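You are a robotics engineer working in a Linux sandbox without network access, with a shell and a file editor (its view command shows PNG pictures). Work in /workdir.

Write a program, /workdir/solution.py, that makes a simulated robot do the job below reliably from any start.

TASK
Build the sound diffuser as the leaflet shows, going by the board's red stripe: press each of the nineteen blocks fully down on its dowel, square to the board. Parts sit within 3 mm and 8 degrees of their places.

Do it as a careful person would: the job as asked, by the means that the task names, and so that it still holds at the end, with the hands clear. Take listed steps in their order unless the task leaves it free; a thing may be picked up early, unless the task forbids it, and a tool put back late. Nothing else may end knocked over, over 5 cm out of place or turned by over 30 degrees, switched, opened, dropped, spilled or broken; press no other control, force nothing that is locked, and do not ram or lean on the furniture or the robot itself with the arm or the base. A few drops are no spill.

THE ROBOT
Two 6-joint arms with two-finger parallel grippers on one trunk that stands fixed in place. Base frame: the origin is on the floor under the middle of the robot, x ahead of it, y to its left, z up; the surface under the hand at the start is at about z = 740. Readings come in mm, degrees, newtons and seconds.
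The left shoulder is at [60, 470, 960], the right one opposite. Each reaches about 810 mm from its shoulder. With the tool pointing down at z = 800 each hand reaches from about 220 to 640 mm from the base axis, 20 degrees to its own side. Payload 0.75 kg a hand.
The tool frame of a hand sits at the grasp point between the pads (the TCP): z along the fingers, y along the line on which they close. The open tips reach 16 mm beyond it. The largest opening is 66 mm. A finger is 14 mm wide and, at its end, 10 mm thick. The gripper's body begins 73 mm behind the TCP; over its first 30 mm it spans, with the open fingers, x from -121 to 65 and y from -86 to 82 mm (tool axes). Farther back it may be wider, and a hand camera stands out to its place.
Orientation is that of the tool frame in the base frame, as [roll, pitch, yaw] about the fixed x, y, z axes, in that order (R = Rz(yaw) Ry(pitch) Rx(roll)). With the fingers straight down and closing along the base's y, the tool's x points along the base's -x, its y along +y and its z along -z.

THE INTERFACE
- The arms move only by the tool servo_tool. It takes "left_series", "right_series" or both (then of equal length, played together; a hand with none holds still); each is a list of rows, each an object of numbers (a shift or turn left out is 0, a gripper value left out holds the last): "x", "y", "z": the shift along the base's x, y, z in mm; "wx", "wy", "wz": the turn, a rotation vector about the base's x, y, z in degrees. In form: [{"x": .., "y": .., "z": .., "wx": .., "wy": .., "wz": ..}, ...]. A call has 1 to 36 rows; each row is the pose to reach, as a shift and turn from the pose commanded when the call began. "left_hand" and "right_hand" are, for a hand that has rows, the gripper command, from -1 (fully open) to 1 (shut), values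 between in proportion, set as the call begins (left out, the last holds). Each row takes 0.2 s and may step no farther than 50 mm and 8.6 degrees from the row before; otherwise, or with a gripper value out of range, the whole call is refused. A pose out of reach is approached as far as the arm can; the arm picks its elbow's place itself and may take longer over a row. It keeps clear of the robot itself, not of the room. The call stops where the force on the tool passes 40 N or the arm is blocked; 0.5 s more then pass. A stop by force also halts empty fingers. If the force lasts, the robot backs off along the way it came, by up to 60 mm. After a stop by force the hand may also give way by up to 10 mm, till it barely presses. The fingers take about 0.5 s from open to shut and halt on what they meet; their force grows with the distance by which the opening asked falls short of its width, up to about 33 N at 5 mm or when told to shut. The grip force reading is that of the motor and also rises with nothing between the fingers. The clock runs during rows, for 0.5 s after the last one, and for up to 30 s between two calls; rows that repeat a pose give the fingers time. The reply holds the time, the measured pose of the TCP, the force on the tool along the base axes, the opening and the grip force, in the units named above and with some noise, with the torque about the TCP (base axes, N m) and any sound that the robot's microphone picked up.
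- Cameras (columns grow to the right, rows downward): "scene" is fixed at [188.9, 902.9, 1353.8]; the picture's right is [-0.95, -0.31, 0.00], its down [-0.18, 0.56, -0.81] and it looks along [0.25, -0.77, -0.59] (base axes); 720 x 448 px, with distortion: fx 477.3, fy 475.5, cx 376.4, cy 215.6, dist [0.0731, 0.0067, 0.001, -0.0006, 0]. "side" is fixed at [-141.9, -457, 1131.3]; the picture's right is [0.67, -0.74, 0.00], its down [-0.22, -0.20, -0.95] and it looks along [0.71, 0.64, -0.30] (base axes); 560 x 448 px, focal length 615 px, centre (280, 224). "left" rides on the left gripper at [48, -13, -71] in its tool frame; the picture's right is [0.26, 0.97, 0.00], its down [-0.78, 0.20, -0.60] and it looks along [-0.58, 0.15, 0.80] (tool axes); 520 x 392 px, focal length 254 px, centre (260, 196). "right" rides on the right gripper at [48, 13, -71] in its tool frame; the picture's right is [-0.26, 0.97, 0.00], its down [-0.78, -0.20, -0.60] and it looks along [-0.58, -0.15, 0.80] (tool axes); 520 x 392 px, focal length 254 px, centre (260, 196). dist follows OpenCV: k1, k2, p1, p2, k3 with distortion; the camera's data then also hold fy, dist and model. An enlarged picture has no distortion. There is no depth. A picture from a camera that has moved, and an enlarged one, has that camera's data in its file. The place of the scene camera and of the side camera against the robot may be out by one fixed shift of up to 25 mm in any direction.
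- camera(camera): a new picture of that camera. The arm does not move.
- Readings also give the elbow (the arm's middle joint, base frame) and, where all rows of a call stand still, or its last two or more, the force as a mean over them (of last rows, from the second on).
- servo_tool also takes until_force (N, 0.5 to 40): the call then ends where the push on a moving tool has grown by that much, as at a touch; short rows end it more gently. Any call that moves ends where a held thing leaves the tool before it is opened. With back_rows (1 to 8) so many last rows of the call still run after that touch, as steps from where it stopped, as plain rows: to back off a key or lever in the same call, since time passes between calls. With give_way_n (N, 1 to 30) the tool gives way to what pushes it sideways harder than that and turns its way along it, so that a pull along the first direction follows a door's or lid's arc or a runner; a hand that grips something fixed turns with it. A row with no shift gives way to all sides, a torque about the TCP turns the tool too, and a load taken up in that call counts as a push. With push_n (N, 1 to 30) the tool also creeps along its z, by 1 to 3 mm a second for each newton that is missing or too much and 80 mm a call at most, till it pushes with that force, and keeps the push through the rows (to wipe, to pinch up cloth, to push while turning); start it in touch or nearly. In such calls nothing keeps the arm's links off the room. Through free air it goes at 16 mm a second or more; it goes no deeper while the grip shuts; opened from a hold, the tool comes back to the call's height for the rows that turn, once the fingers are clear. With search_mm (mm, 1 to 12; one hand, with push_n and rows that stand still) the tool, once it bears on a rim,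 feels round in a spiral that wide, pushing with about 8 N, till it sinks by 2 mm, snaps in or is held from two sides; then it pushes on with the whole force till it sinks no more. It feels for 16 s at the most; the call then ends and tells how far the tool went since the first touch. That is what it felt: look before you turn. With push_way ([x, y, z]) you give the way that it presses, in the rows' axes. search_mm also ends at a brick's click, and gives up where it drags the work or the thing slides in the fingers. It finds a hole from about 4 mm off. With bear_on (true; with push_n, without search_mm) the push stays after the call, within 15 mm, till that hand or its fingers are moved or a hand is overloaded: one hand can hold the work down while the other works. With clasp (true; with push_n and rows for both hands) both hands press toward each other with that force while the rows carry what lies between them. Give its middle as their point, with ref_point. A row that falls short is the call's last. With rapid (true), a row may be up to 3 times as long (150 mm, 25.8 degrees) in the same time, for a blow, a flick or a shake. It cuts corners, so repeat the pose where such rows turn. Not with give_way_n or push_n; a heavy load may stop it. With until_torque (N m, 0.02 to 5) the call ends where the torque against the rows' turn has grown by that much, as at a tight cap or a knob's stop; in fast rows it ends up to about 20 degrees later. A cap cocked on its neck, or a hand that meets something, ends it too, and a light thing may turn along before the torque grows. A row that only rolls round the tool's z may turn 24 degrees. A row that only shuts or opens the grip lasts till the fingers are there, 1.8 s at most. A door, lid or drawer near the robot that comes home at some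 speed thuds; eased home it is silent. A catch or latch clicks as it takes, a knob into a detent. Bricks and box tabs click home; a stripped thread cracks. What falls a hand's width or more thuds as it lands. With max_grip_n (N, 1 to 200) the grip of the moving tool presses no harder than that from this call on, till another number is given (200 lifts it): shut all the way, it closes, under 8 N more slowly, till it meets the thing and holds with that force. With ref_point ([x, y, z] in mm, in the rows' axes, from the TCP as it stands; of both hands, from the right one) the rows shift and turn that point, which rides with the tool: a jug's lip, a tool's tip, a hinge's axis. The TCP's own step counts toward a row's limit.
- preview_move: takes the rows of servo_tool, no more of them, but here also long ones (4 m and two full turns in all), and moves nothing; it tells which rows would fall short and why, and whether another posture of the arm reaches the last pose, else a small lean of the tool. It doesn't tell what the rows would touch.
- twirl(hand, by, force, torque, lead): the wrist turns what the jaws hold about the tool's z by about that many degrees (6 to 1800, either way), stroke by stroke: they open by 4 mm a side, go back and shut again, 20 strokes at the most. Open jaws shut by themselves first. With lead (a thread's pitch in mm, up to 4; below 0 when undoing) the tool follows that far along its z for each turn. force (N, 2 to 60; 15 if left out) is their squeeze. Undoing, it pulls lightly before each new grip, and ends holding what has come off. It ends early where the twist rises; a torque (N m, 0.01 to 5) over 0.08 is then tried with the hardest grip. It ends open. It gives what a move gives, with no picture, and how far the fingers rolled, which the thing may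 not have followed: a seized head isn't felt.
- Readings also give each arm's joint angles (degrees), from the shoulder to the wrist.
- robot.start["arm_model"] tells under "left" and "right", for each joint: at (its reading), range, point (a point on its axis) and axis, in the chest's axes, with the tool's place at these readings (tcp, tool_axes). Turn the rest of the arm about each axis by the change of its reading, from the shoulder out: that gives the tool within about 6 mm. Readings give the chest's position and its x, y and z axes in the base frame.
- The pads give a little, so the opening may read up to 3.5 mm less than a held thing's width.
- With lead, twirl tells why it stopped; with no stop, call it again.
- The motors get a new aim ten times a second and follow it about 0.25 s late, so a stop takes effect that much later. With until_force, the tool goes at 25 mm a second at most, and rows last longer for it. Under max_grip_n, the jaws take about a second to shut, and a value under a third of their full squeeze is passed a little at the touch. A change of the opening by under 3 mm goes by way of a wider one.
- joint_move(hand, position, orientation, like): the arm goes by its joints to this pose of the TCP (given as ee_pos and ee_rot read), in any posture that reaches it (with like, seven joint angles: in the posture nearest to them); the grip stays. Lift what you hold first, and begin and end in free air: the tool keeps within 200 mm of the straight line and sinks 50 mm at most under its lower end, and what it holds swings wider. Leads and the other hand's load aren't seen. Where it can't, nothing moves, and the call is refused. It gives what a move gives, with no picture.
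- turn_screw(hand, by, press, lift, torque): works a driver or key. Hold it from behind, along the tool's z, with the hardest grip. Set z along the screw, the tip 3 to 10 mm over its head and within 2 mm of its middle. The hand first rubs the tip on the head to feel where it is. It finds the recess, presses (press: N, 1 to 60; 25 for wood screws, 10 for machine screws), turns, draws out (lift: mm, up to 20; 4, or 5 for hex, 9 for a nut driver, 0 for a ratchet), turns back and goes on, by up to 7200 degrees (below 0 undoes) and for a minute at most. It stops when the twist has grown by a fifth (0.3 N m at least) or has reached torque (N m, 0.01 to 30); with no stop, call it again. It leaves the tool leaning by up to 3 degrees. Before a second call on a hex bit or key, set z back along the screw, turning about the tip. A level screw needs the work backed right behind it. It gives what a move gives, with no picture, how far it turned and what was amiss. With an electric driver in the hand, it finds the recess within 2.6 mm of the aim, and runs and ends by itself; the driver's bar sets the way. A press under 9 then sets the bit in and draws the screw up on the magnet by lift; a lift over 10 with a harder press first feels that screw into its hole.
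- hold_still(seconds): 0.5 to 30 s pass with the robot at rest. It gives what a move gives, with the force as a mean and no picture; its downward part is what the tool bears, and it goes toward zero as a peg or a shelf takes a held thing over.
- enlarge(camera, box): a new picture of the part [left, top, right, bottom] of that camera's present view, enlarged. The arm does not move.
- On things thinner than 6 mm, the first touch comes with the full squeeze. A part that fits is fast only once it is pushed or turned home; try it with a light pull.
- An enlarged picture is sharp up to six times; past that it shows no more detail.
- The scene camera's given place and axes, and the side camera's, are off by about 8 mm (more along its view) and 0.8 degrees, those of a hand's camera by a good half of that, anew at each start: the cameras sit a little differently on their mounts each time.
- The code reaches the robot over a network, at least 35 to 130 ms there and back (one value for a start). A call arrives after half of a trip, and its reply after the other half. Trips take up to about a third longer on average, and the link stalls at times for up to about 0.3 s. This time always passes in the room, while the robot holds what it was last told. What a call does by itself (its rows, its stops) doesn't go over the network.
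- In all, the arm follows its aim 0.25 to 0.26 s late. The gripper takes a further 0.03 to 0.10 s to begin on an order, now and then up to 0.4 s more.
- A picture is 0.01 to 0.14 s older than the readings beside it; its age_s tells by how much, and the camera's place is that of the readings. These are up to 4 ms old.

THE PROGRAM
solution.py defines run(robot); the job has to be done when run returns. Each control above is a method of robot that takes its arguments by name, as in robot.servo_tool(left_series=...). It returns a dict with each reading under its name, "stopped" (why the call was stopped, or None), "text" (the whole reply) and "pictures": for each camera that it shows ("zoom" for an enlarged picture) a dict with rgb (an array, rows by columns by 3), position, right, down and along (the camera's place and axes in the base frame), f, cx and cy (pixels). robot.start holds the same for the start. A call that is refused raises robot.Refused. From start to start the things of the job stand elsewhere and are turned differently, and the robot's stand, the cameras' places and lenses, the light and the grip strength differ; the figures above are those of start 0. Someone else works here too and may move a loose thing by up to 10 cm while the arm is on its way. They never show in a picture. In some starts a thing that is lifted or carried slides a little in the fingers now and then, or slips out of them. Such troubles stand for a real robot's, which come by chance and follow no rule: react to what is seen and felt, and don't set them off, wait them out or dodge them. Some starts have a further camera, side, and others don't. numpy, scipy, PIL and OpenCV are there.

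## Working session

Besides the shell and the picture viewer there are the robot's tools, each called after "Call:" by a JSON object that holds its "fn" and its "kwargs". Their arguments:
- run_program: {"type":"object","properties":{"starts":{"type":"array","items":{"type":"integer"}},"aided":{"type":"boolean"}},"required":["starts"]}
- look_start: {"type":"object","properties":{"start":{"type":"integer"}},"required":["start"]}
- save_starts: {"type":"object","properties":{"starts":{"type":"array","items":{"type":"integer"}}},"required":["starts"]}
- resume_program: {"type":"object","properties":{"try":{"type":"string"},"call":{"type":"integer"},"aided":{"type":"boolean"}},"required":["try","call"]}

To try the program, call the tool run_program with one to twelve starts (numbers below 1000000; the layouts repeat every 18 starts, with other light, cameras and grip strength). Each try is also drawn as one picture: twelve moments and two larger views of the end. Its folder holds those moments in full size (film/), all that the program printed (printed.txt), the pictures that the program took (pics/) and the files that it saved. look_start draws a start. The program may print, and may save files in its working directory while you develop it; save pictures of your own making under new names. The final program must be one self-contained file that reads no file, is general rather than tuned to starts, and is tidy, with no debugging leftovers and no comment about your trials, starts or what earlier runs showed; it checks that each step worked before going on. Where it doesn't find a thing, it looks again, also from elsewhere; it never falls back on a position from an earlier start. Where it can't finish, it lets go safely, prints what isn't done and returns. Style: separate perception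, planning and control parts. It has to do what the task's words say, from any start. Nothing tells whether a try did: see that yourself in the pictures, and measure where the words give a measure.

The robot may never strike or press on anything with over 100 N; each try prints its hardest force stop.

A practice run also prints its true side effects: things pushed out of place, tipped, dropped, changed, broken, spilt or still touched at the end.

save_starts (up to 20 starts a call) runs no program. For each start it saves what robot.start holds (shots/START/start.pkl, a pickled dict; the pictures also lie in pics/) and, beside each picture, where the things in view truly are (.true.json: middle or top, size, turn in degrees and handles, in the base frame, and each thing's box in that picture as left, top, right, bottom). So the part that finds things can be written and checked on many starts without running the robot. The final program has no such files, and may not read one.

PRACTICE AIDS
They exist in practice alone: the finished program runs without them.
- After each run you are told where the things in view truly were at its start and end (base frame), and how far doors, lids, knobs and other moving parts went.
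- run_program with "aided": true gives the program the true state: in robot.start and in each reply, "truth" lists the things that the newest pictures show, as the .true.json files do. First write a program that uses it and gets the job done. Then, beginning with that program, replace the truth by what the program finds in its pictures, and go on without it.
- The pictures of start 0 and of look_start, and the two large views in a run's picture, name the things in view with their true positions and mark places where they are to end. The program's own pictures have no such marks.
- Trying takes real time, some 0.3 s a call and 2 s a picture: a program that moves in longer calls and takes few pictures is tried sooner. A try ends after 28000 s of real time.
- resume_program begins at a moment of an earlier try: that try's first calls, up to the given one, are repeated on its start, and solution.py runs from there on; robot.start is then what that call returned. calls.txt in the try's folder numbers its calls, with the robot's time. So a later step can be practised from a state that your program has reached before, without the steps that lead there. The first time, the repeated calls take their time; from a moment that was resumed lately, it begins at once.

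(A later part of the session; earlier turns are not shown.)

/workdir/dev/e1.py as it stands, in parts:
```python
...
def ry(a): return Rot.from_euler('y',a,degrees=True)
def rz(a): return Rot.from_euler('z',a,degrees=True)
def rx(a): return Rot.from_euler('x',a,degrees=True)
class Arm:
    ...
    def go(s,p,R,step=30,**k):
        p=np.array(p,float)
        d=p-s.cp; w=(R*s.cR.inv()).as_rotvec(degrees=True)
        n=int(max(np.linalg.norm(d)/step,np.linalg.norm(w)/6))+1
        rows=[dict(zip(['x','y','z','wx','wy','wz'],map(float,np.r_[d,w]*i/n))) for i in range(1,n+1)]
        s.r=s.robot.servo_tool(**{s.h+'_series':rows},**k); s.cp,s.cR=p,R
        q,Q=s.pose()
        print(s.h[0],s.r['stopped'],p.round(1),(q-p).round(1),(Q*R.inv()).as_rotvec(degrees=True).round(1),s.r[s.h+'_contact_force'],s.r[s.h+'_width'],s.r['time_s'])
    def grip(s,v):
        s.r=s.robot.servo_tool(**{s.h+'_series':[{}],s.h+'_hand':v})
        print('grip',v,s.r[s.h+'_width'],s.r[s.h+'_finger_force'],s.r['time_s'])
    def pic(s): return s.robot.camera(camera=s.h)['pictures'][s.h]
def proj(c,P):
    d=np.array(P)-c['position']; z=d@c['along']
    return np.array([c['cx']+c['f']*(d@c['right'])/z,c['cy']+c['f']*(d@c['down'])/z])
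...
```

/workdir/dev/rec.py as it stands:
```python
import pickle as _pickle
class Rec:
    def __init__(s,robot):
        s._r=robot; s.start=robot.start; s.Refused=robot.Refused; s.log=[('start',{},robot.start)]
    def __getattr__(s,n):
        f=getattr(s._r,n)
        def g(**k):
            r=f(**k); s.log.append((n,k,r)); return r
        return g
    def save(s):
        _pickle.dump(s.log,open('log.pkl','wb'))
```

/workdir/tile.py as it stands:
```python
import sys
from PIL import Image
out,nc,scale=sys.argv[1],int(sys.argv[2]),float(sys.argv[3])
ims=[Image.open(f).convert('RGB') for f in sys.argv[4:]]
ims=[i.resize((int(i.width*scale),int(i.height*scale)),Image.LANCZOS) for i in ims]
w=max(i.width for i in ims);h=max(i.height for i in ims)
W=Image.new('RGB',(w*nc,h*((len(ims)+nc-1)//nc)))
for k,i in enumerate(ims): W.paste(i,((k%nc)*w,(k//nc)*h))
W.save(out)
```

```bash
cd /workdir; ls runs/004*; grep -v '^$' runs/004*/printed.txt;  python3 tile.py v/t.png 4 0.75 $(ls runs/004*/pics/*.png | grep -v /000_)
```

```text
calls.txt
film
film.png
log.pkl
pics
printed.txt
solution.py
r None [ 330. -330. 1020.] [1.3 1.3 1.3] [ 0.   0.4 -0.2] [7.2, 2.9, 3.1] 66.1 1.6
r None [ 420. -150.  950.] [-0.4 -3.2  0.1] [-0.3 -0.2 -0.3] [-11.1, -7.8, -3.0] 66.1 3.8
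r None [ 380. -150.  900.] [-1.3 -1.5 -7.8] [-0.2  1.4 -0.7] [10.1, 9.7, -1.2] 66.1 5.9
r None [ 330. -330. 1020.] [1.6 2.9 1.3] [0.3 0.  0.2] [7.0, 3.8, 1.3] 66.1 8.2
l None [ 406.  170. 1005.] [1.  2.5 1.8] [-0.1 -0.4  0.8] [-10.2, 6.8, -4.3] 65.9 9.7
l None [426. 170. 915.] [-0.1  2.2 -4.6] [-0.   1.   0.6] [9.8, -6.4, -0.3] 65.9 11.2
l None [366. 230. 905.] [-0.2  2.1 -2.1] [-0.2  1.6  0.6] [7.6, -5.1, -0.9] 65.9 13.5
l None [406. 140. 905.] [-2.7  2.9  1.9] [ 0.4 -0.6 -0.2] [-5.9, 6.8, -0.4] 65.9 17.3
l None [406. 170. 905.] [-1.4  0.  -5.9] [ 0.6  2.2 -0.1] [8.7, -6.9, -2.2] 65.9 22.6
l None [406. 170. 905.] [-3.   2.3 -3.3] [ 1.8  0.4 -0.6] [-3.8, 2.9, -3.0] 65.9 29.3
l None [376. 170. 875.] [-2.3  3.1 -4.8] [0.3 0.6 0.2] [5.3, -4.2, -4.2] 65.9 33.0
l None [406. 170. 905.] [-1.4  2.3 -5.2] [0.4 1.  0. ] [6.8, -6.4, -2.1] 65.9 34.5
l None [406. 370. 975.] [-1.6  0.3  3.2] [-0.4 -0.3  0.8] [-7.9, 1.4, -1.0] 65.9 36.8
l None [376.  40. 975.] [1.5 8.6 0.4] [-0.2 -0.   0.3] [-2.7, 3.3, 0.9] 65.9 40.0
l None [436. 170. 875.] [-1.8 11.  -8.7] [0.2 1.3 0.4] [11.6, -7.5, -1.8] 65.9 42.0
l None [ 480.  -10. 1000.] [-15.3  69.  -43.1] [-0.4  8.7 -0.3] [-4.5, 4.8, 0.5] 65.9 44.1
grip -1 65.9 0.0 44.9
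grip -0.5 49.9 0.0 46.0
grip 0 33.1 0.0 47.1
grip 0.5 17.0 0.0 48.1
grip 1 0.1 26.0 49.0
grip -1 65.2 0.2 50.3
l None [406. 170. 875.] [-18.7  71.4 -44.7] [-0.   9.1  0.2] [8.0, -5.7, -3.8] 65.2 52.6
l None [407. 170. 875.] [-20.2  71.6 -44.7] [-0.   9.1  0.1] [-1.0, 0.5, -3.3] 65.2 53.4
l None [408. 170. 875.] [-21.   71.6 -44.2] [-0.   9.1  0.1] [-3.2, 1.4, -3.1] 65.2 54.1
l None [409. 170. 875.] [-20.   70.6 -42.7] [-0.1  8.9  0. ] [-4.6, 2.4, -1.7] 65.2 54.9
l None [410. 170. 875.] [-20.8  70.5 -42.5] [-0.1  8.8  0. ] [-4.8, 2.2, -2.0] 65.2 55.7
l None [411. 170. 875.] [-20.6  70.9 -41.6] [-0.2  8.8  0.1] [-5.0, 2.7, -1.6] 65.2 56.5
l None [410. 170. 875.] [-19.4  70.8 -41.5] [-0.2  8.8  0.1] [-4.6, 3.0, -1.1] 65.2 57.3
l None [409. 170. 875.] [-18.3  70.8 -41.4] [-0.2  8.8  0.1] [-1.7, 0.8, -0.7] 65.2 58.1
l None [408. 170. 875.] [-17.3  70.8 -41.4] [-0.2  8.8  0.1] [2.5, -0.9, -1.3] 65.2 58.9
l None [407. 170. 875.] [-16.4  70.8 -41.4] [-0.2  8.8  0.1] [5.1, -3.3, -1.1] 65.2 59.6
l None [406. 170. 875.] [-16.7  71.6 -42.3] [-0.   9.   0.1] [6.8, -3.5, -1.7] 65.2 60.4
l None [405. 170. 875.] [-16.7  71.6 -42.9] [-0.   9.1  0.1] [7.1, -4.3, -1.9] 65.2 61.2
l None [404. 170. 875.] [-17.4  71.7 -44.1] [0.1 9.1 0.1] [8.2, -4.1, -2.7] 65.2 62.0
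l None [403. 170. 875.] [-16.8  71.4 -44.1] [0.1 9.1 0.1] [8.0, -4.1, -3.0] 65.2 62.8
l None [403. 171. 875.] [-18.5  71.5 -44.8] [0.2 9.3 0.1] [8.0, -5.4, -2.3] 65.2 63.5
l None [403. 172. 875.] [-18.5  70.5 -44.7] [0.2 9.3 0.1] [7.2, -5.2, -2.8] 65.2 64.3
l None [403. 173. 875.] [-19.3  70.  -45.3] [0.2 9.3 0.1] [9.3, -5.2, -2.5] 65.2 65.1
l None [403. 174. 875.] [-18.6  70.  -44.5] [0.2 9.2 0.1] [8.5, -5.8, -3.3] 65.2 65.9
l None [403. 175. 875.] [-19.1  70.3 -45.1] [0.2 9.3 0.1] [8.7, -5.5, -2.8] 65.2 66.7
l None [403. 174. 875.] [-18.9  71.3 -45.1] [0.2 9.2 0.1] [3.6, -2.2, -3.2] 65.2 67.5
l None [403. 173. 875.] [-18.9  72.3 -45. ] [0.2 9.2 0.1] [3.0, -3.0, -2.3] 65.2 68.3
l None [403. 172. 875.] [-19.1  73.  -44.8] [0.2 9.2 0.1] [3.4, -2.5, -2.0] 65.2 69.0
l None [403. 171. 875.] [-19.5  72.8 -44.8] [0.2 9.2 0.1] [-0.6, 0.8, -3.5] 65.2 69.8
l None [403. 170. 875.] [-19.6  73.3 -44.6] [0.2 9.1 0.1] [-0.8, 1.2, -3.0] 65.2 70.6
l None [403. 169. 875.] [-19.5  73.8 -44.3] [0.2 9.1 0.1] [-1.6, 1.1, -2.6] 65.2 71.4
l None [403. 168. 875.] [-19.   73.1 -43.4] [0.1 8.9 0.1] [-3.4, 1.3, -2.7] 65.2 72.2
l None [403. 167. 875.] [-18.9  72.9 -42.5] [-0.   8.9  0.1] [-4.1, 2.3, -1.9] 65.2 73.0
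l None [403. 167. 876.] [-19.1  72.8 -43.3] [0.1 8.9 0.1] [-2.5, 1.3, -2.3] 65.2 73.8
l None [403. 167. 877.] [-19.5  72.8 -44.2] [0.1 9.  0.1] [-0.8, 1.7, -3.8] 65.2 74.7
l None [403. 167. 878.] [-19.6  72.8 -44.7] [0.2 9.1 0.1] [-2.6, 1.9, -4.1] 65.2 75.5
l None [403. 167. 879.] [-19.6  72.9 -45.3] [0.2 9.2 0.1] [-1.7, 1.7, -4.8] 65.2 76.3
l None [403. 167. 880.] [-19.5  72.8 -46.1] [0.2 9.2 0.1] [-1.6, 1.4, -3.8] 65.2 77.0
l None [403. 167. 879.] [-19.4  72.7 -44.9] [0.2 9.1 0.1] [-0.9, 0.8, -2.6] 65.2 77.8
l None [403. 167. 878.] [-19.3  72.7 -43.8] [0.2 9.1 0.1] [-1.6, 1.3, -1.9] 65.2 78.6
l None [403. 167. 877.] [-19.   72.4 -42.5] [0.1 9.1 0.1] [2.0, -1.0, -1.6] 65.2 79.4
l None [403. 167. 876.] [-18.6  72.2 -41.4] [0.1 9.  0.1] [0.8, -1.1, -0.3] 65.2 80.2
l None [403. 167. 875.] [-18.3  72.3 -40.6] [-0.   8.9  0.1] [-0.7, 0.6, -0.2] 65.2 81.0
l None [403. 167. 874.] [-17.7  71.9 -39.7] [-0.1  8.7  0.1] [1.8, -0.8, 1.4] 65.2 81.7
l None [403. 167. 873.] [-17.5  71.7 -38.8] [-0.1  8.6  0.1] [-1.8, 0.4, 1.6] 65.2 82.5
l None [403. 167. 872.] [-17.1  71.2 -37.8] [-0.3  8.4  0.1] [1.0, -0.9, 2.2] 65.2 83.3
l None [403. 167. 892.] [-20.5  73.  -48.5] [0.3 9.5 0.2] [1.1, 0.5, -5.4] 65.2 84.1
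l None [403. 167. 892.] [-20.4  72.9 -48.2] [0.3 9.5 0.2] [1.0, -0.6, -5.7] 65.2 84.9
l None [403. 167. 872.] [-15.6  70.2 -35. ] [-0.4  8.1  0.1] [0.9, -0.7, 3.2] 65.2 85.7
l None [403. 167. 872.] [-15.5  70.2 -35.5] [-0.5  8.1  0.1] [0.4, -0.5, 3.4] 65.2 86.5
l None [423. 167. 872.] [-18.7  71.  -38.6] [-0.4  8.4  0.3] [-5.9, 4.2, 0.7] 65.2 87.2
l None [423. 167. 872.] [-18.2  70.7 -38.8] [-0.4  8.4  0.2] [-7.4, 4.0, 1.4] 65.2 88.0
l None [403. 167. 872.] [-16.9  72.4 -44.9] [ 0.3  9.2 -0.1] [7.4, -5.6, -3.7] 65.2 88.8
l None [403. 167. 872.] [-17.3  72.6 -45.3] [ 0.3  9.2 -0.1] [8.7, -5.0, -2.9] 65.2 89.6
l None [403. 187. 872.] [-18.   70.6 -44.3] [0.1 9.3 0.3] [8.3, -5.5, -3.6] 65.2 90.4
l None [403. 187. 872.] [-18.3  70.8 -44.4] [0.2 9.3 0.3] [7.7, -4.7, -3.3] 65.2 91.2
l None [403. 167. 872.] [-17.4  72.9 -38. ] [-0.3  8.2 -0.2] [-6.5, 4.2, -0.1] 65.2 92.0
l None [403. 167. 872.] [-17.1  72.6 -38. ] [-0.3  8.2 -0.1] [-6.4, 4.8, 0.2] 65.2 92.7
```

View /workdir/v/t.png

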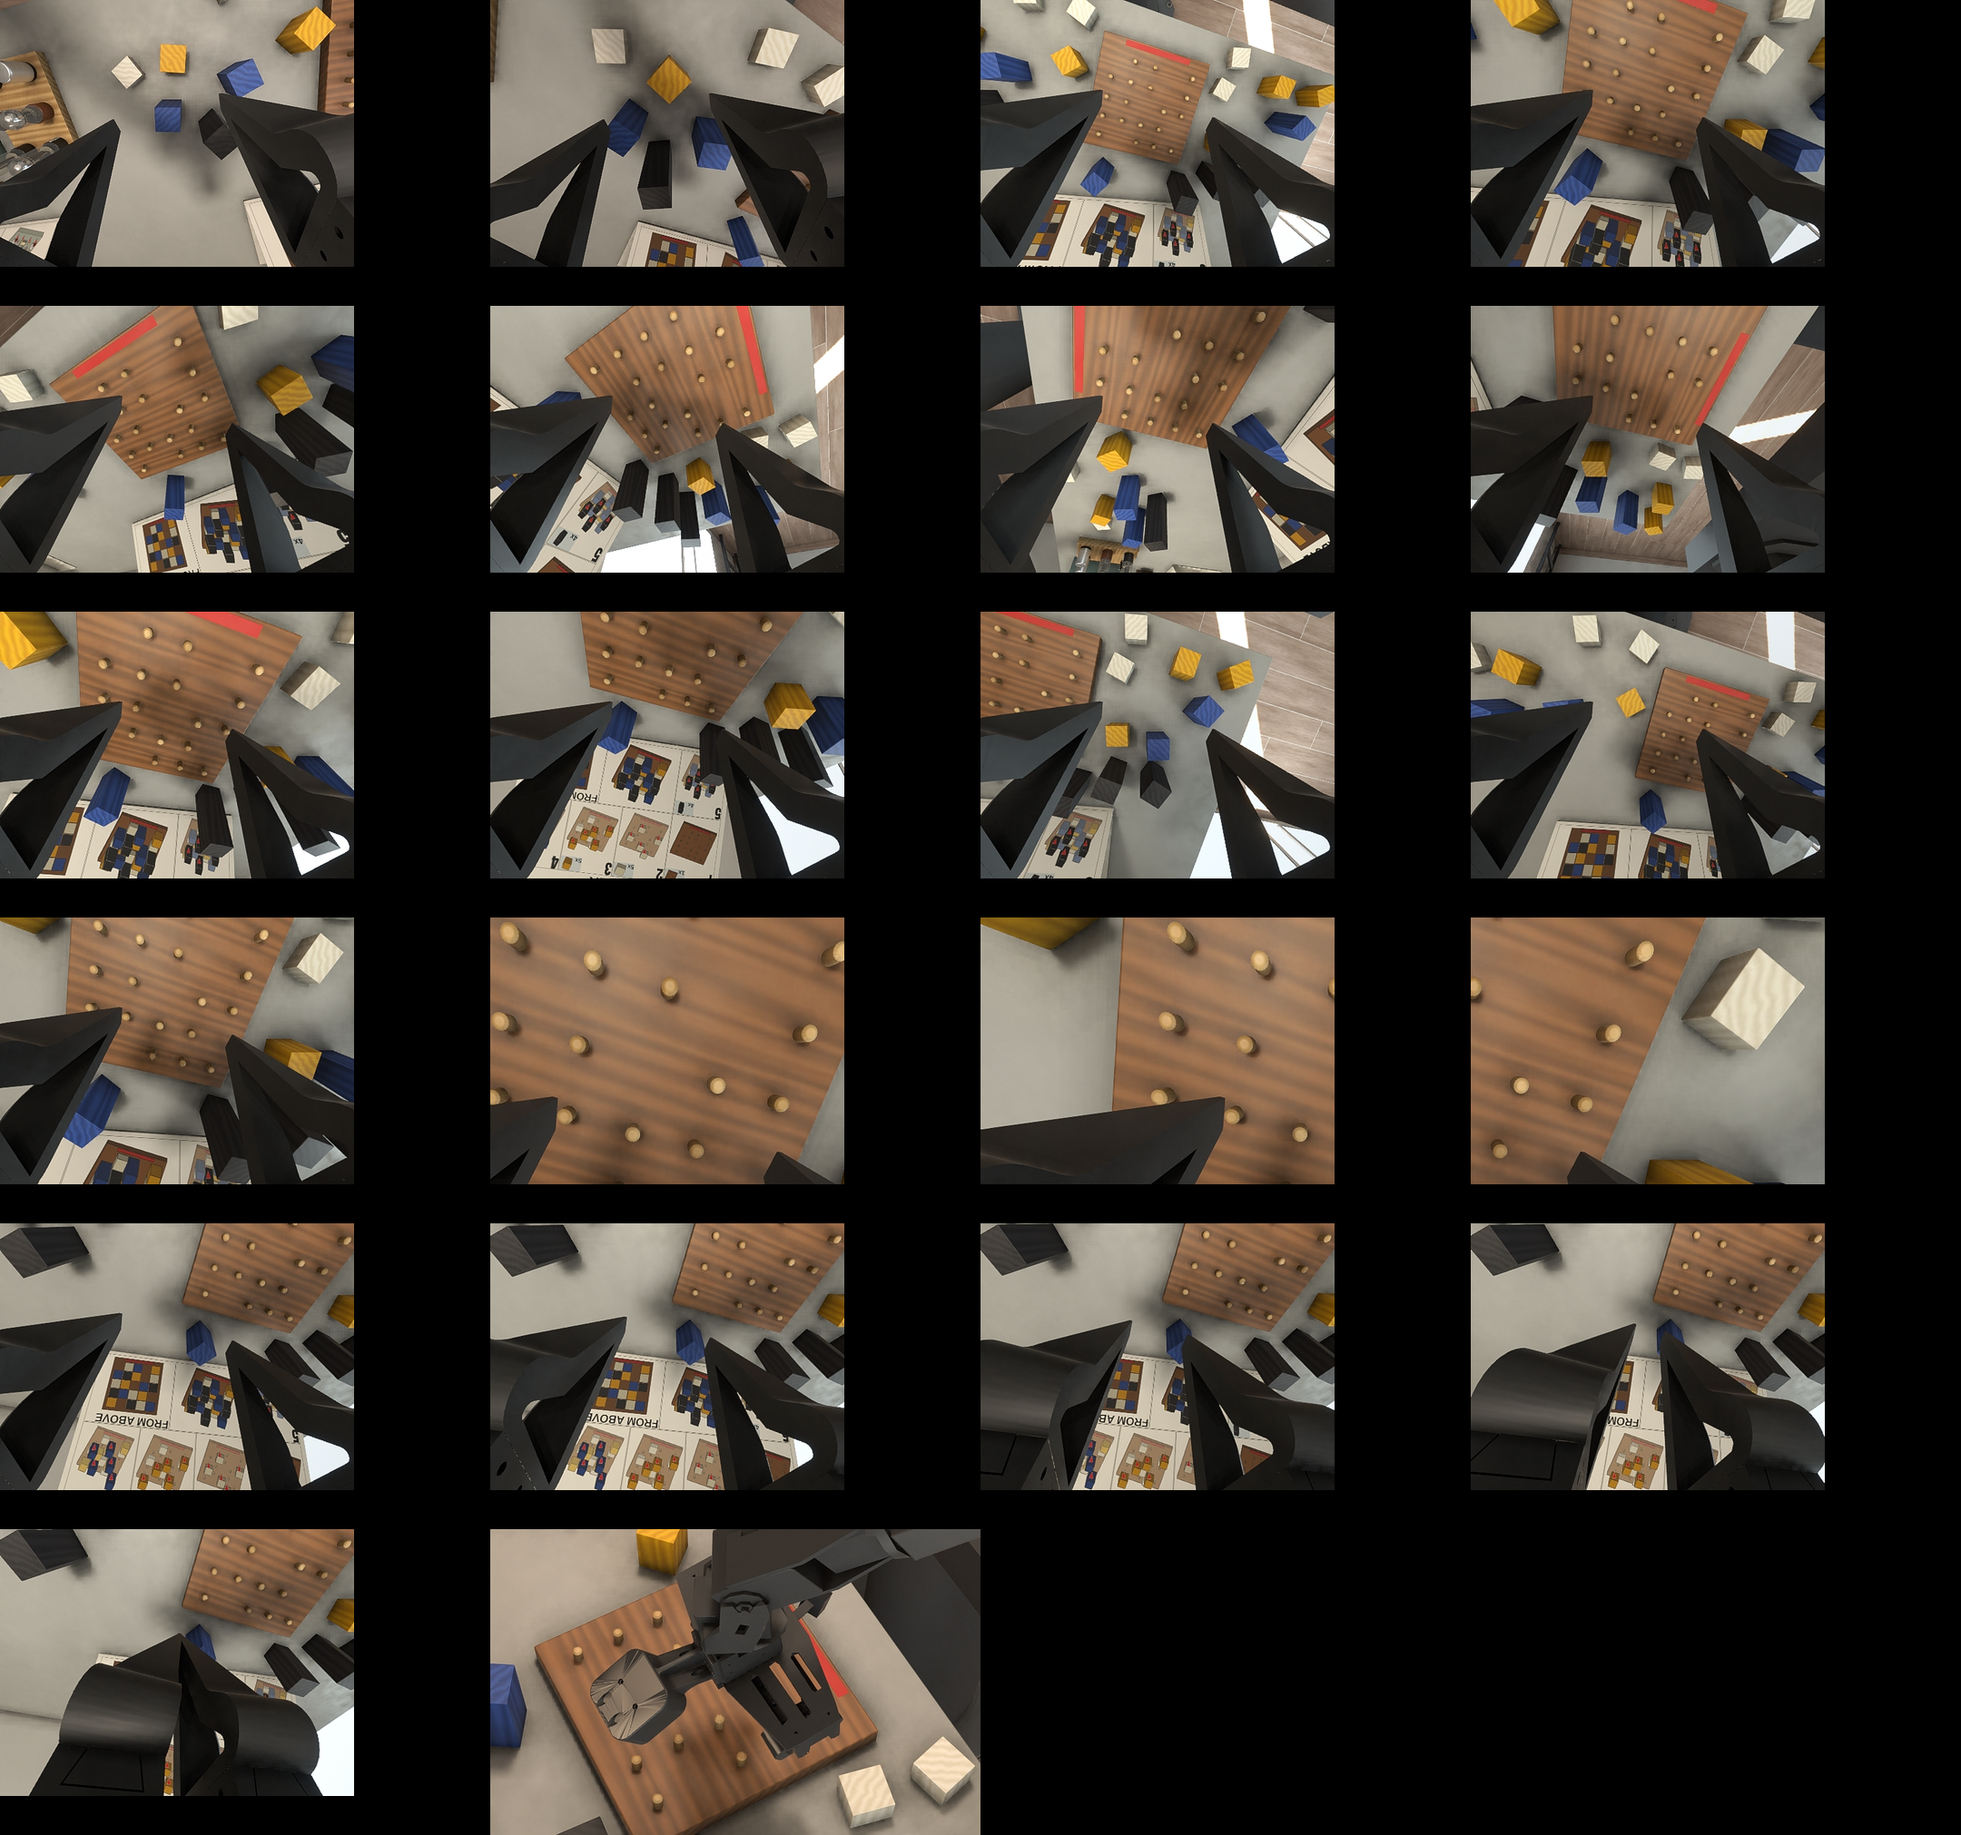

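```bash
cd /workdir; python3 - <<'E'
import pickle
L=pickle.load(open('runs/004_start2/log.pkl','rb'))
seen=set()
for i,(n,k,r) in enumerate(L):
    for l in r['text'].split('\n'):
        key=l.split(':')[0]
        if key not in seen or 'short' in l: seen.add(key); print(i,l[:250])
E
cat > dev/e2.py <<'E'
def main(robot):
    L=Arm(robot,'left');R=Arm(robot,'right')
    R.go([330,-250,1000.],D)
    L.go([380,130,950.],D)
    # right camera looks level along +y at the left gripper
    c=robot.start['pictures']['right']; p,Q=np.array(robot.start['right_ee_pos']),Rot.from_euler('xyz',robot.start['right_ee_rot'],degrees=True)
    Rc=Q.inv()*Rot.from_matrix(np.c_[c['right'],c['down'],c['along']])
    W=Rot.from_matrix(np.c_[[-1,0,0],[0,0,1],[0,1,0]])
    T=rx(15)*W*Rc.inv()
    R.go([380,-80,900.],T)
    for a in (0,90,45):
        L.go([380,130,950.],rz(a)*D)
        c=R.pic(); u=proj(c,[380,130,1010])
        robot.enlarge(camera='right',box=[int(u[0]-130),max(0,int(u[1]-98)),int(u[0]+130),int(u[1]+98)])
        u=proj(robot.start['pictures']['side'],[380,130,1010])
        robot.enlarge(camera='side',box=[int(u[0]-125),max(0,int(u[1]-100)),int(u[0]+125),int(u[1]+100)])
    R.go([330,-330,1000.],D)
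    c=robot.start['pictures']['side']
    for a in (0,90):
      for z in (1100,):
        az=np.degrees(np.arctan2(130-c['position'][1],380-c['position'][0]))
        L.go([380,130,z-80.],rz(az-a)*D)
        u=proj(c,[380,130,z-20])
        robot.enlarge(camera='side',box=[int(u[0]-125),max(0,int(u[1]-100)),int(u[0]+125),int(u[1]+100)])
    L.go([380,0,900.],rz(-20)*ry(20)*D)
    for v in (-1,0,1):
        L.grip(v);L.pic(); robot.enlarge(camera='left',box=[130,80,390,276])
def run(robot):
    robot=Rec(robot)
    try: main(robot)
    finally: robot.save()
    print('\n'*3000)
E
sed -n '1,/^def main/p' dev/e1.py | head -n -1 > dev/h1.py; cat dev/rec.py dev/h1.py dev/e2.py > solution.py
```

```text
0 time_s: 0.0
0 left_ee_pos: [336.9, 104.6, 1027.2]
0 left_ee_rot: [179.3, -0.6, 179.8]
0 left_contact_force: [0.0, 0.1, 0.5]
0 left_wrist_torque: [-0.02, 0.03, -0.02]
0 left_width: 65.9
0 left_finger_force: 0.2
0 left_joint angles: [52.8, 20.7, 0.0, 67.9, 0.1, 92.4, 52.5]
0 left_elbow: [159.2, 345.3, 1220.0]
0 right_ee_pos: [369.7, -193.1, 1015.7]
0 right_ee_rot: [-179.5, -0.7, -179.7]
0 right_contact_force: [-0.7, -0.4, 0.4]
0 right_wrist_torque: [0.03, -0.05, 0.0]
0 right_width: 66.1
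0 right_finger_force: 0.0
0 right_joint angles: [41.8, 11.8, 0.0, 83.2, 0.1, 85.9, 41.5]
0 right_elbow: [149.5, -390.7, 1243.8]
0 chest position: [0.1, 0.1, 960.1]
0 chest axes: [[1.0, 0.0004, 0.0], [-0.0004, 1.0, 0.0], [0.0, 0.0, 1.0]]
1 right joints allow a turn about the tool's z of: [140.0, -200.0]
3 taken
7 left joints allow a turn about the tool's z of: [210.0, -130.0]
25 left hand out of reach, approached as far as the arm can: row 12 (row 12: the arm is stretched; short by 9.0 mm and 0.0 degrees)
29 2.00 times; it has an f, cx and cy of its own
32 left hand out of reach, approached as far as the arm can: row 6 (row 6: the arm is stretched; short by 19.0 mm and 2.0 degrees)
33 left_mean force: [-4.33, 4.44, 0.44]
33 right_mean force: [1.24, 1.08, -0.18]
96 3.76 times; it has an f, cx and cy of its own
```

Call:
{"fn": "run_program", "kwargs": {"starts": [2]}}

```text
start 2: the program ran to its end; ended at 30 s after 30 calls; force stops 0; side effects: none; picture: runs/005_start2/film.png
truly, at the start (base frame, mm): diffuser board middle [406.0, 170.0, 755.0], turned -90.0 degrees; short diffuser block middle [339.0, 310.0, 752.0], turned -103.0 degrees; short diffuser block middle [286.0, -58.0, 752.0], turned -72.0 degrees; short diffuser block middle [276.0, 320.0, 752.0], turned 14.0 degrees; short diffuser block middle [370.0, -219.0, 752.0], turned 117.0 degrees; short diffuser block middle [285.0, 30.0, 752.0], turned -110.0 degrees; medium diffuser block middle [299.0, 497.0, 765.0], turned -54.0 degrees; medium diffuser block middle [445.0, 331.0, 765.0], turned -75.0 degrees; medium diffuser block middle [367.0, -146.0, 765.0], turned -105.0 degrees; medium diffuser block middle [307.0, 408.0, 765.0], turned -92.0 degrees; medium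 diffuser block middle [371.0, 30.0, 765.0], turned 43.0 degrees; long diffuser block middle [442.0, -167.0, 777.0], turned -11.0 degrees; long diffuser block middle [559.0, 117.0, 777.0], turned -122.0 degrees; long diffuser block middle [370.0, 455.0, 777.0], turned -116.0 degrees; long diffuser block middle [410.0, -63.0, 777.0], turned -70.0 degrees; long diffuser block middle [444.0, 398.0, 777.0], turned -75.0 degrees
truly, at the end (base frame, mm): diffuser board middle [406.0, 170.0, 755.0], turned -90.0 degrees; short diffuser block middle [339.0, 310.0, 752.0], turned -103.0 degrees; short diffuser block middle [286.0, -58.0, 752.0], turned -72.0 degrees; short diffuser block middle [276.0, 320.0, 752.0], turned 14.0 degrees; short diffuser block middle [370.0, -219.0, 752.0], turned 117.0 degrees; short diffuser block middle [285.0, 30.0, 752.0], turned -110.0 degrees; medium diffuser block middle [299.0, 497.0, 765.0], turned -54.0 degrees; medium diffuser block middle [445.0, 331.0, 765.0], turned -75.0 degrees; medium diffuser block middle [367.0, -146.0, 765.0], turned -105.0 degrees; medium diffuser block middle [307.0, 408.0, 765.0], turned -92.0 degrees; medium diffuser block middle [371.0, 30.0, 765.0], turned 43.0 degrees; long diffuser block middle [442.0, -167.0, 777.0], turned -11.0 degrees; long diffuser block middle [559.0, 117.0, 777.0], turned -122.0 degrees; long diffuser block middle [370.0, 455.0, 777.0], turned -116.0 degrees; long diffuser block middle [410.0, -63.0, 777.0], turned -70.0 degrees; long diffuser block middle [444.0, 398.0, 777.0], turned -75.0 degrees
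```

```bash
cd /workdir; grep -v '^$' runs/005*/printed.txt;  python3 tile.py v/t.png 3 1 $(ls runs/005*/pics/*zoom.png | grep -v /000_)
```

```text
r None [ 330. -250. 1000.] [ 0.7  2.3 -0.4] [-0.2  0.3  0. ] [7.1, 5.2, 2.3] 66.1 1.2
l None [380. 130. 950.] [-0.9  0.7  5.1] [-0.4 -0.4 -0. ] [1.0, -1.9, 3.1] 65.9 2.6
r None [380. -80. 900.] [-3.8 -1.8 -0.5] [0.  1.4 0.7] [-6.3, -3.9, 3.1] 66.1 7.2
l None [380. 130. 950.] [-1.   1.3  3.6] [-0.4 -0.3 -0.1] [-1.2, 2.6, 3.4] 65.9 7.9
l None [380. 130. 950.] [-1.7  1.7  2.1] [ 1.3 -0.3 -0.3] [-6.8, 7.5, -2.8] 65.9 11.8
l None [380. 130. 950.] [-1.2  0.3 -0.2] [ 0.9 -0.5  0.2] [1.3, -1.1, 1.1] 65.9 14.2
r None [ 330. -330. 1000.] [-3.6  0.8  1.6] [0.4 0.  0.1] [-6.6, -2.1, -4.1] 66.1 19.1
l None [ 380.  130. 1020.] [-0.3  0.1 -8.1] [ 2.   0.6 -0.3] [-0.7, 0.2, -4.1] 65.9 20.8
l None [ 380.  130. 1020.] [-0.5 -0.2 -5.8] [0.6 0.8 0.1] [-1.8, 1.4, -3.9] 65.9 24.7
l None [380.   0. 900.] [ 0.3 33.9 31.2] [-1.9 -4.7  2.3] [-2.9, 4.2, 0.9] 65.9 26.4
grip -1 65.9 0.1 27.2
grip 0 32.9 0.0 28.4
grip 1 0.0 26.4 29.5
```

View /workdir/v/t.png

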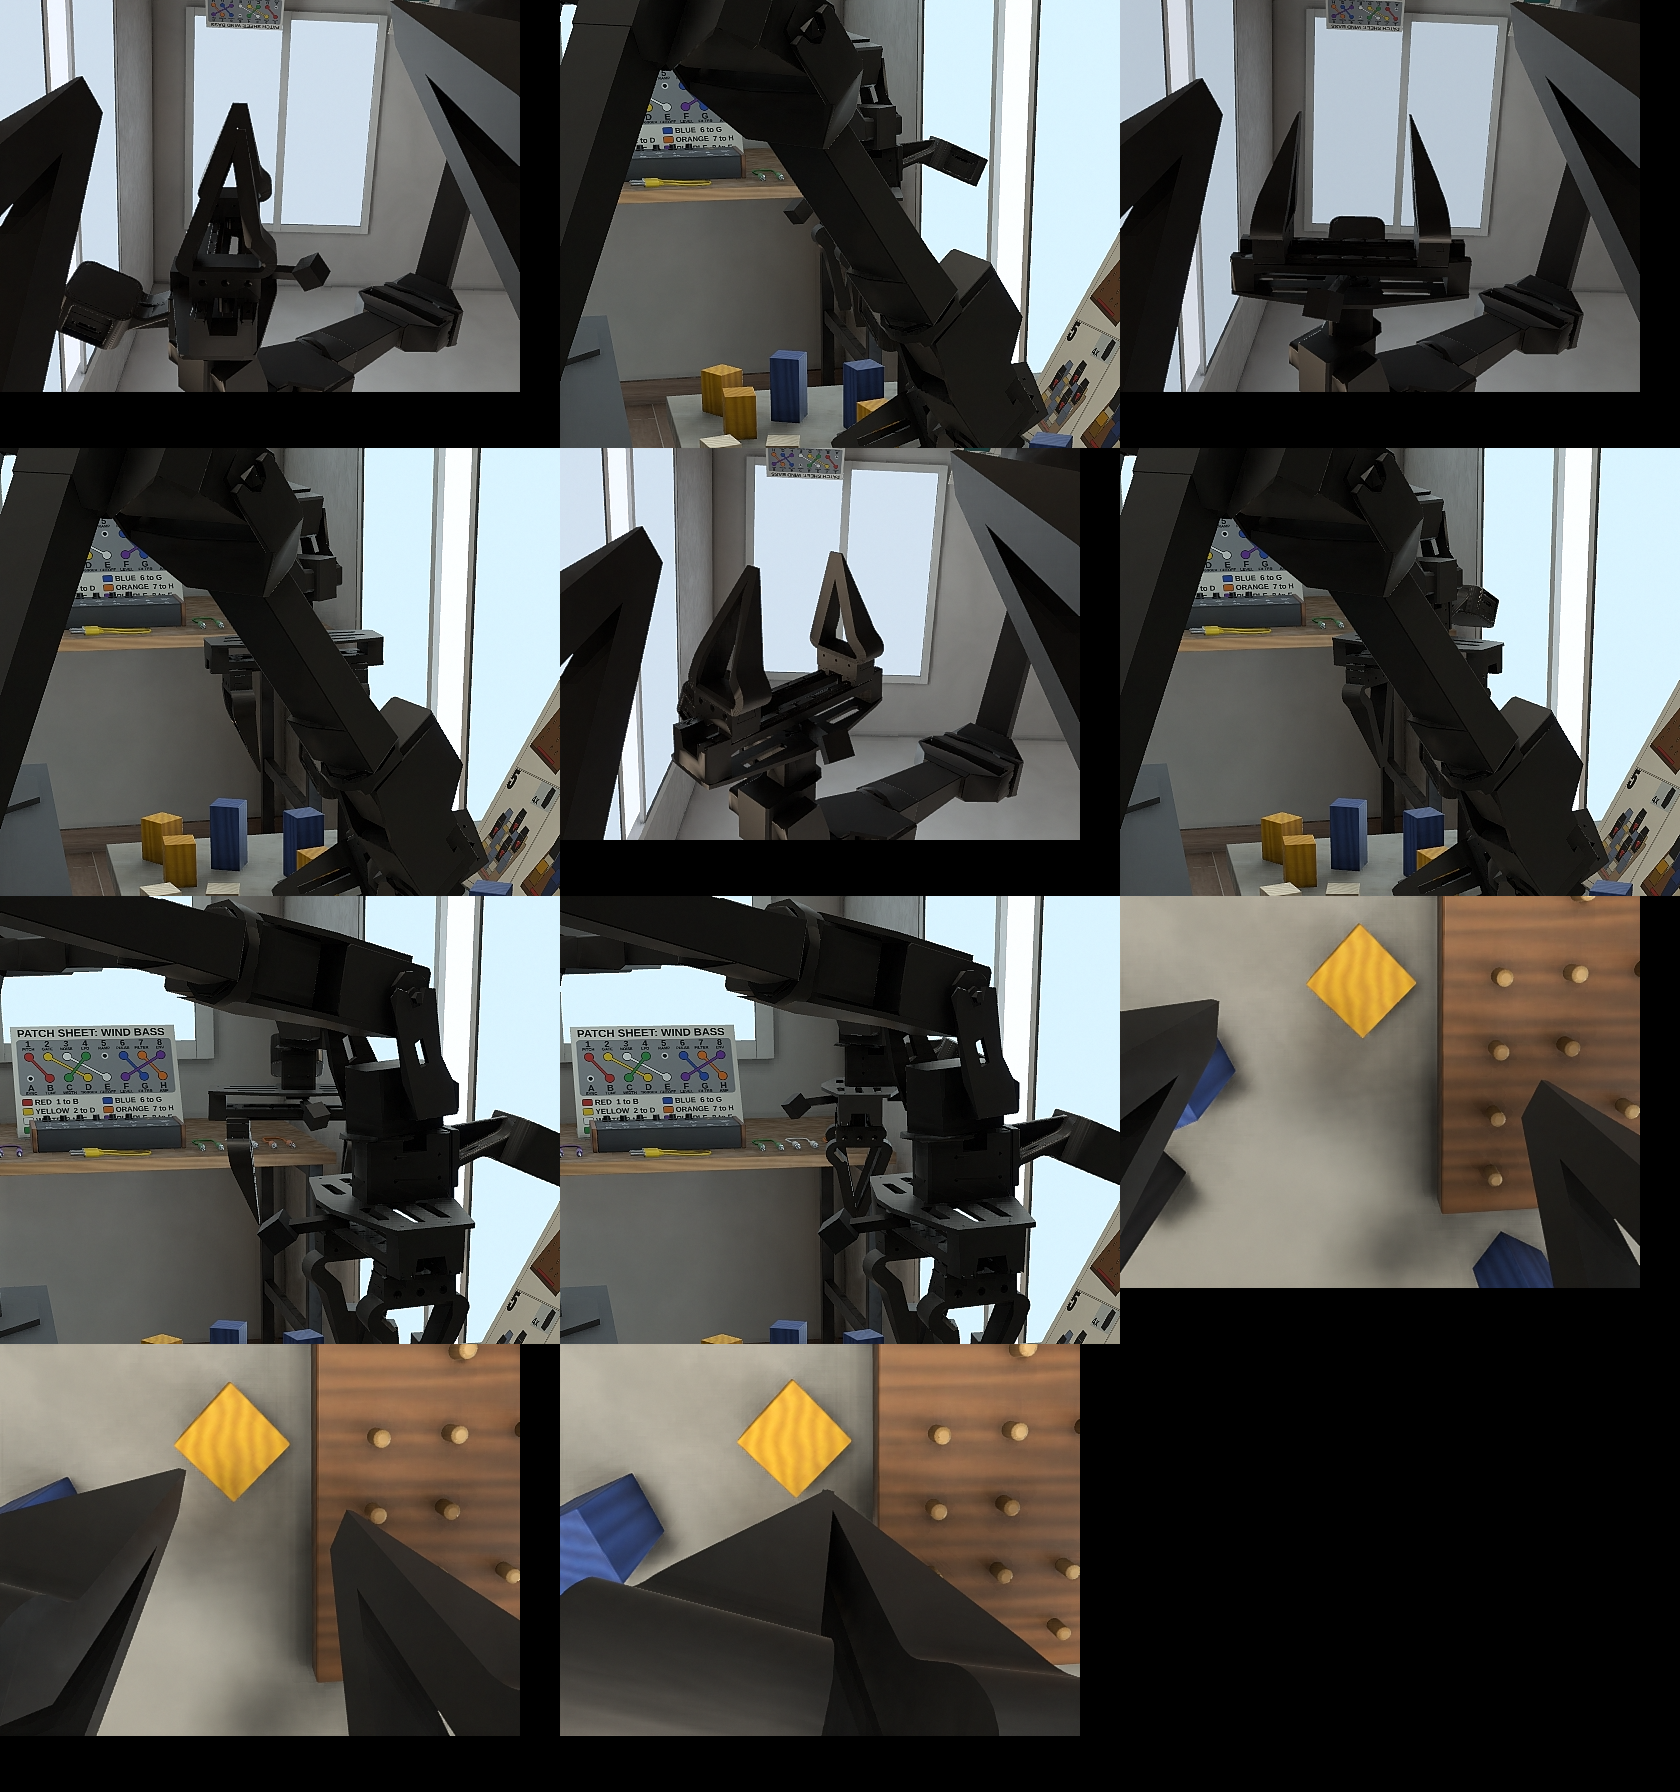

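```bash
cd /workdir; cat > dev/kin_check.py <<'E'
import pickle,numpy as np
from scipy.spatial.transform import Rotation as Rot
np.set_printoptions(precision=2,suppress=True,linewidth=200)
L=pickle.load(open('runs/004_start2/log.pkl','rb'))
m=L[0][2]['arm_model']['left']
def fk(q):
    T=np.eye(4)
    for j in range(7):
        if j==2: continue
        a=np.array(m['axis'][j]);a/=np.linalg.norm(a);p=np.array(m['point'][j])+[0,0,960]
        R=Rot.from_rotvec(a*np.radians(q[j]-m['at'][j])).as_matrix();E=np.eye(4);E[:3,:3]=R;E[:3,3]=p-R@p;T=T@E
    E=np.eye(4);E[:3,:3]=np.array(m['tool_axes']).T;E[:3,3]=np.array(m['tcp'])+[0,0,960]
    return T@E
T=fk([0]*7);print(T)
last=None
for i,(n,k,r) in enumerate(L[:45]):
    if 'left_ee_pos' in r:
        last=r
        if 'left_series' not in k: continue
        T=fk(r['left_joint angles']); R=Rot.from_euler('xyz',r['left_ee_rot'],degrees=True)
        print(i,r['left_joint angles'],T[:3,3]-r['left_ee_pos'],(Rot.from_matrix(T[:3,:3])*R.inv()).as_rotvec(degrees=True))
    elif n=='camera' and k['camera']=='left':
        c=r['pictures']['left'];R=Rot.from_euler('xyz',last['left_ee_rot'],degrees=True)
        print('    cam',R.inv().apply(c['position']-last['left_ee_pos']),(R.inv()*Rot.from_matrix(np.c_[c['right'],c['down'],c['along']])).as_rotvec(degrees=True),list(r))
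E
python3 dev/kin_check.py
```

```text
[[   1.      0.     -0.    119.45]
 [  -0.      1.     -0.    470.02]
 [   0.      0.      1.   1759.74]
 [   0.      0.      0.      1.  ]]
7 [34.5, 35.5, 0.0, 50.9, 15.3, 113.3, 39.0] [0.16 0.31 0.12] [ 0.03 -0.01  0.09]
    cam [ 47.91 -13.02 -70.32] [-31.24 -23.84  72.57] ['stopped', 'text', 'taken', 'truth', 'pictures']
9 [35.2, 35.6, 0.0, 67.3, 9.3, 90.3, 34.7] [ 0.05  0.28 -0.01] [ 0.04  0.06 -0.03]
    cam [ 47.78 -12.42 -70.36] [-31.3  -23.96  72.53] ['stopped', 'text', 'taken', 'truth', 'pictures']
11 [37.3, 12.8, 0.0, 104.3, 1.3, 64.1, -7.7] [ 0.01 -0.17  0.15] [-0.01  0.01  0.02]
    cam [ 48.53 -13.06 -70.59] [-31.18 -23.97  72.57] ['stopped', 'text', 'taken', 'truth', 'pictures']
13 [43.9, 26.9, 0.0, 81.5, -0.7, 71.5, 88.9] [-0.16  0.33 -0.7 ] [0.09 0.07 0.03]
    cam [ 48.1  -12.65 -70.35] [-31.21 -24.06  72.5 ] ['stopped', 'text', 'taken', 'truth', 'pictures']
15 [40.6, 25.6, 0.0, 85.1, 1.0, 71.3, -49.8] [0.24 0.01 0.11] [-0.07 -0.06  0.08]
    cam [ 48.03 -13.   -70.45] [-31.19 -23.94  72.49] ['stopped', 'text', 'taken', 'truth', 'pictures']
17 [41.4, 24.6, 0.0, 86.3, -1.1, 70.6, 131.2] [ 0.01  0.3  -0.35] [0.01 0.06 0.07]
    cam [ 48.07 -12.63 -70.63] [-31.12 -24.04  72.49] ['stopped', 'text', 'taken', 'truth', 'pictures']
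19 [43.3, 22.8, 0.0, 95.8, 0.2, 62.0, 43.4] [ 0.74 -0.09 -0.03] [-0.02 -0.09  0.05]
    cam [ 48.29 -12.76 -70.67] [-31.25 -23.94  72.55] ['stopped', 'text', 'taken', 'truth', 'pictures']
21 [46.9, 17.0, 0.0, 101.0, -18.2, 50.5, 57.0] [ 0.18 -0.12 -0.02] [-0.02  0.02 -0.04]
    cam [ 48.33 -12.62 -70.99] [-31.21 -24.04  72.59] ['stopped', 'text', 'taken', 'truth', 'pictures']
23 [12.8, 17.5, 0.0, 85.8, 6.1, 100.8, 13.3] [-0.15  0.17 -0.26] [-0.02  0.1   0.  ]
    cam [ 48.28 -12.65 -70.83] [-31.18 -23.91  72.55] ['stopped', 'text', 'taken', 'truth', 'pictures']
25 [47.5, 57.6, 0.0, 14.4, 17.2, 120.5, 54.8] [-0.25  0.07  0.08] [ 0.04 -0.04 -0.04]
    cam [ 48.35 -12.57 -70.69] [-31.26 -23.99  72.54] ['stopped', 'text', 'taken', 'truth', 'pictures']
27 [33.9, 39.0, 0.0, 70.1, 9.0, 84.8, 32.4] [-0.18  0.31 -0.38] [ 0.07  0.09 -0.02]
    cam [ 48.54 -12.62 -70.14] [-31.3  -24.09  72.54] ['stopped', 'text', 'taken', 'truth', 'pictures']
32 [45.6, 58.1, 0.0, 14.6, -0.6, 106.1, 45.1] [0.4  0.37 0.64] [-0.05  0.01  0.03]
33 [45.6, 58.2, 0.0, 14.5, -0.6, 106.2, 45.1] [0.29 0.39 0.13] [ 0.02 -0.02  0.03]
    cam [ 48.16 -12.75 -70.84] [-31.25 -24.02  72.49] ['stopped', 'text', 'taken', 'truth', 'pictures']
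35 [45.6, 58.7, 0.0, 13.5, -0.8, 106.7, 45.1] [ 0.26 -0.05  0.73] [-0.15 -0.06 -0.01]
    cam [ 48.35 -12.8  -71.49] [-31.21 -24.14  72.47] ['stopped', 'text', 'taken', 'truth', 'pictures']
37 [45.6, 58.9, 0.0, 13.1, -1.0, 107.0, 45.1] [ 0.22  0.54 -0.37] [ 0.06  0.08 -0.05]
    cam [ 48.64 -12.41 -70.68] [-31.21 -24.    72.58] ['stopped', 'text', 'taken', 'truth', 'pictures']
39 [45.6, 58.9, 0.0, 12.9, -0.9, 107.0, 45.2] [0.34 0.24 0.33] [-0.05  0.    0.12]
    cam [ 48.62 -12.62 -70.65] [-31.22 -23.95  72.5 ] ['stopped', 'text', 'taken', 'truth', 'pictures']
41 [45.6, 59.0, 0.0, 12.8, -1.0, 107.1, 45.1] [ 0.16  0.39 -0.17] [-0.01  0.11 -0.05]
    cam [ 48.62 -12.41 -70.66] [-31.19 -23.98  72.57] ['stopped', 'text', 'taken', 'truth', 'pictures']
43 [45.6, 59.2, 0.0, 12.4, -0.9, 107.3, 45.1] [0.24 0.43 0.01] [0.02 0.08 0.03]
44 [32.5, 25.6, 0.0, 100.6, 5.6, 61.6, 29.6] [-0.04 -0.1   0.13] [-0.02 -0.02 -0.05]
```

```bash
cd /workdir; mkdir -p src; cat > dev/meas_board.py <<'E'
# bundle adjustment of board geometry from hand pictures
import pickle,numpy as np,cv2
from scipy.spatial.transform import Rotation as Rot
from scipy.optimize import least_squares
from scipy.ndimage import map_coordinates, gaussian_filter
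np.set_printoptions(precision=2,suppress=True,linewidth=200)
L=pickle.load(open('runs/004_start2/log.pkl','rb'))
PLAN=["BWK-Y","-YWBK","KB-YW","W-YKB","Y-BW-"]
cells=[(c-2,2-r) for r in range(5) for c in range(5) if PLAN[r][c]!='-']
Tb=np.eye(4);Tb[:3,:3]=Rot.from_euler('z',-90,degrees=True).as_matrix();Tb[:3,3]=[406,170,740]
views=[]
for i,(n,k,r) in enumerate(L):
    if i in (8,10,12,14,16,18,20,22,28,29,30,31):
        c=list(r['pictures'].values())[0]
        T=np.eye(4);T[:3,:3]=np.c_[c['right'],c['down'],c['along']];T[:3,3]=c['position'];T=np.linalg.inv(Tb)@T
        views.append(dict(i=i,c=c,x=np.r_[Rot.from_matrix(T[:3,:3]).as_rotvec(),T[:3,3]]))
def proj(v,x,P):
    q=(P-x[3:])@Rot.from_rotvec(x[:3]).as_matrix();c=v['c']
    return q[:,:2]/q[:,2:]*c['f']+[c['cx']-.5,c['cy']-.5]
def dow(g): return np.array([[a*g[0],b*g[0]+g[1],31] for a,b in cells])
g=np.array([36,4,16.,3.5])
for v in views:
    im=v['c']['rgb'].astype(np.float32); s=v['c']['f']/254*2.5
    t=im[...,1]*1.0; d=gaussian_filter(t,s*.7)-gaussian_filter(t,s*2.2)
    col=(im[...,0]>im[...,2]*1.35)&(im[...,0]<im[...,2]*2.3)
    pk=(d==cv2.dilate(d,np.ones((9,9))))&(d>9)&col
    P=np.argwhere(pk)[:,::-1].astype(float)
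    u=proj(v,v['x'],dow(g)); best=None
    for p in P:
        for w in u:
            sh=p-w
            if np.linalg.norm(sh)>45*s/2.5: continue
            D=np.linalg.norm((u+sh)[:,None]-P[None],axis=2); sc=np.exp(-D.min(1)**2/(2*(2*s)**2)).sum()
            if best is None or sc>best[0]: best=(sc,sh,D)
    D=best[2];ok=D.min(1)<4*s; x0=v['x'].copy()
    v['x']=least_squares(lambda x:np.r_[(proj(v,x,dow(g))[ok]-P[D.argmin(1)][ok]).ravel(),(x-x0)*[20,20,20,.1,.1,.1]],x0,loss='soft_l1').x
    v['x0']=x0
def model(g):
    P=[];T=[];K=[]
    for p in dow(g):
        for a in np.arange(0,6.28,.524): P.append(p+[g[3]*np.cos(a),g[3]*np.sin(a),0]);T.append([-np.sin(a),np.cos(a),0]);K.append(0)
    for t in np.linspace(-.95,.95,25):
        for s in (-1,1):
            P+=[[t*100,s*104,g[2]],[s*100,t*104,g[2]]];T+=[[1,0,0],[0,1,0]];K+=[1,1]
    return np.array(P),np.array(T,float),np.array(K)
for it,rad in enumerate([5,3,2,1.5,1.5]):
    P,T,K=model(g)
    for v in views:
        im=v['c']['rgb'].astype(np.float32);u=proj(v,v['x'],P);t=proj(v,v['x'],P+T*.1)-u;t/=np.linalg.norm(t,axis=1)[:,None];n=t[:,::-1]*[1,-1]
        o=np.arange(-rad-1,rad+1.01,.25);S=u[:,None]+n[:,None]*o[None,:,None]
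        pr=np.stack([map_coordinates(gaussian_filter(im[...,c],.6),[S[...,1],S[...,0]],order=3,mode='nearest') for c in range(3)],-1)
        G=np.linalg.norm(pr[:,8:]-pr[:,:-8],axis=2);k=G.argmax(1)
        v['ok']=(k>0)&(k<G.shape[1]-1)&(G.max(1)>12)&(u>3).all(1)&(u<[516,388]).all(1)&(pr.max(2).min(1)>70)
        v['t']=u+n*o[4:-4][k][:,None];v['n']=n
    def res(x):
        P,_,_=model(x[:4])
        return np.concatenate([((proj(v,x[4+6*i:10+6*i],P)-v['t'])*v['n']).sum(1)[v['ok']] for i,v in enumerate(views)])
    r=least_squares(res,np.concatenate([g]+[v['x'] for v in views]),loss='cauchy',f_scale=.5,x_scale='jac',max_nfev=25)
    g=r.x[:4];print(g,np.median(abs(r.fun)),len(r.fun))
    for i,v in enumerate(views): v['x']=r.x[4+6*i:10+6*i]
out=[]
for v in views:
    print(v['i'],Tb[:3,:3]@(v['x'][3:]-v['x0'][3:]),Tb[:3,:3]@(Rot.from_rotvec(v['x'][:3])*Rot.from_rotvec(v['x0'][:3]).inv()).as_rotvec(degrees=True))
# orthophoto at the board's top
for v in (views[1],views[4],views[5]):
    X,Y=np.meshgrid(np.arange(-110,110,.4),np.arange(110,-110,-.4));u=proj(v,v['x'],np.c_[X.ravel(),Y.ravel(),np.full(X.size,g[2])]).astype(np.float32).reshape(*X.shape,2)
    o=cv2.remap(v['c']['rgb'],u[...,0],u[...,1],cv2.INTER_CUBIC);out.append(o)
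    m=(o[...,0]>2.2*o[...,1].astype(float))&(o[...,0]>120); print('stripe',np.percentile(X[m],[.3,99.7]),np.percentile(Y[m],[1,99]))
cv2.imwrite('v/t.png',np.hstack(out)[...,::-1])
E
python3 dev/meas_board.py
```

```text
[35.94  3.95 18.21  3.79] 0.2128838773678336 2350
[35.96  3.92 18.32  3.81] 0.23787880340771697 2421
[35.96  3.93 18.31  3.81] 0.24136188553430707 2416
[35.96  3.96 18.32  3.82] 0.2327668081785689 2367
[35.95  4.   18.28  3.82] 0.2386066569364849 2352
8 [ 1.09 -3.68  7.19] [-0.66  0.42  1.41]
10 [-4.91 -4.66  5.37] [-0.32 -0.53  1.16]
12 [-5.31 -0.34  4.78] [-0.55 -0.41  1.23]
14 [-3.2  -5.2   5.75] [-1.29 -0.28  1.03]
16 [-3.5   2.14  4.39] [-0.51 -0.72  1.11]
18 [-0.83 -5.53  6.21] [-1.29 -0.83  1.03]
20 [-5.01 -3.22  4.98] [-0.96 -0.22  1.16]
22 [-6.82 -3.65  3.62] [-1.27  0.03  0.87]
28 [-3.99 -3.12  5.74] [-0.52 -0.42  1.26]
29 [-3.83 -2.93  5.76] [-0.57 -0.4   1.24]
30 [-4.56 -2.59  5.77] [-0.67 -0.61  1.31]
31 [-4.68 -3.19  5.52] [-0.49 -0.6   1.11]
stripe [-60. -16.] [-101.2  -91.6]
stripe [-32.4  60. ] [-101.2  -91.6]
stripe [-60.   59.2] [-101.2  -92. ]
```

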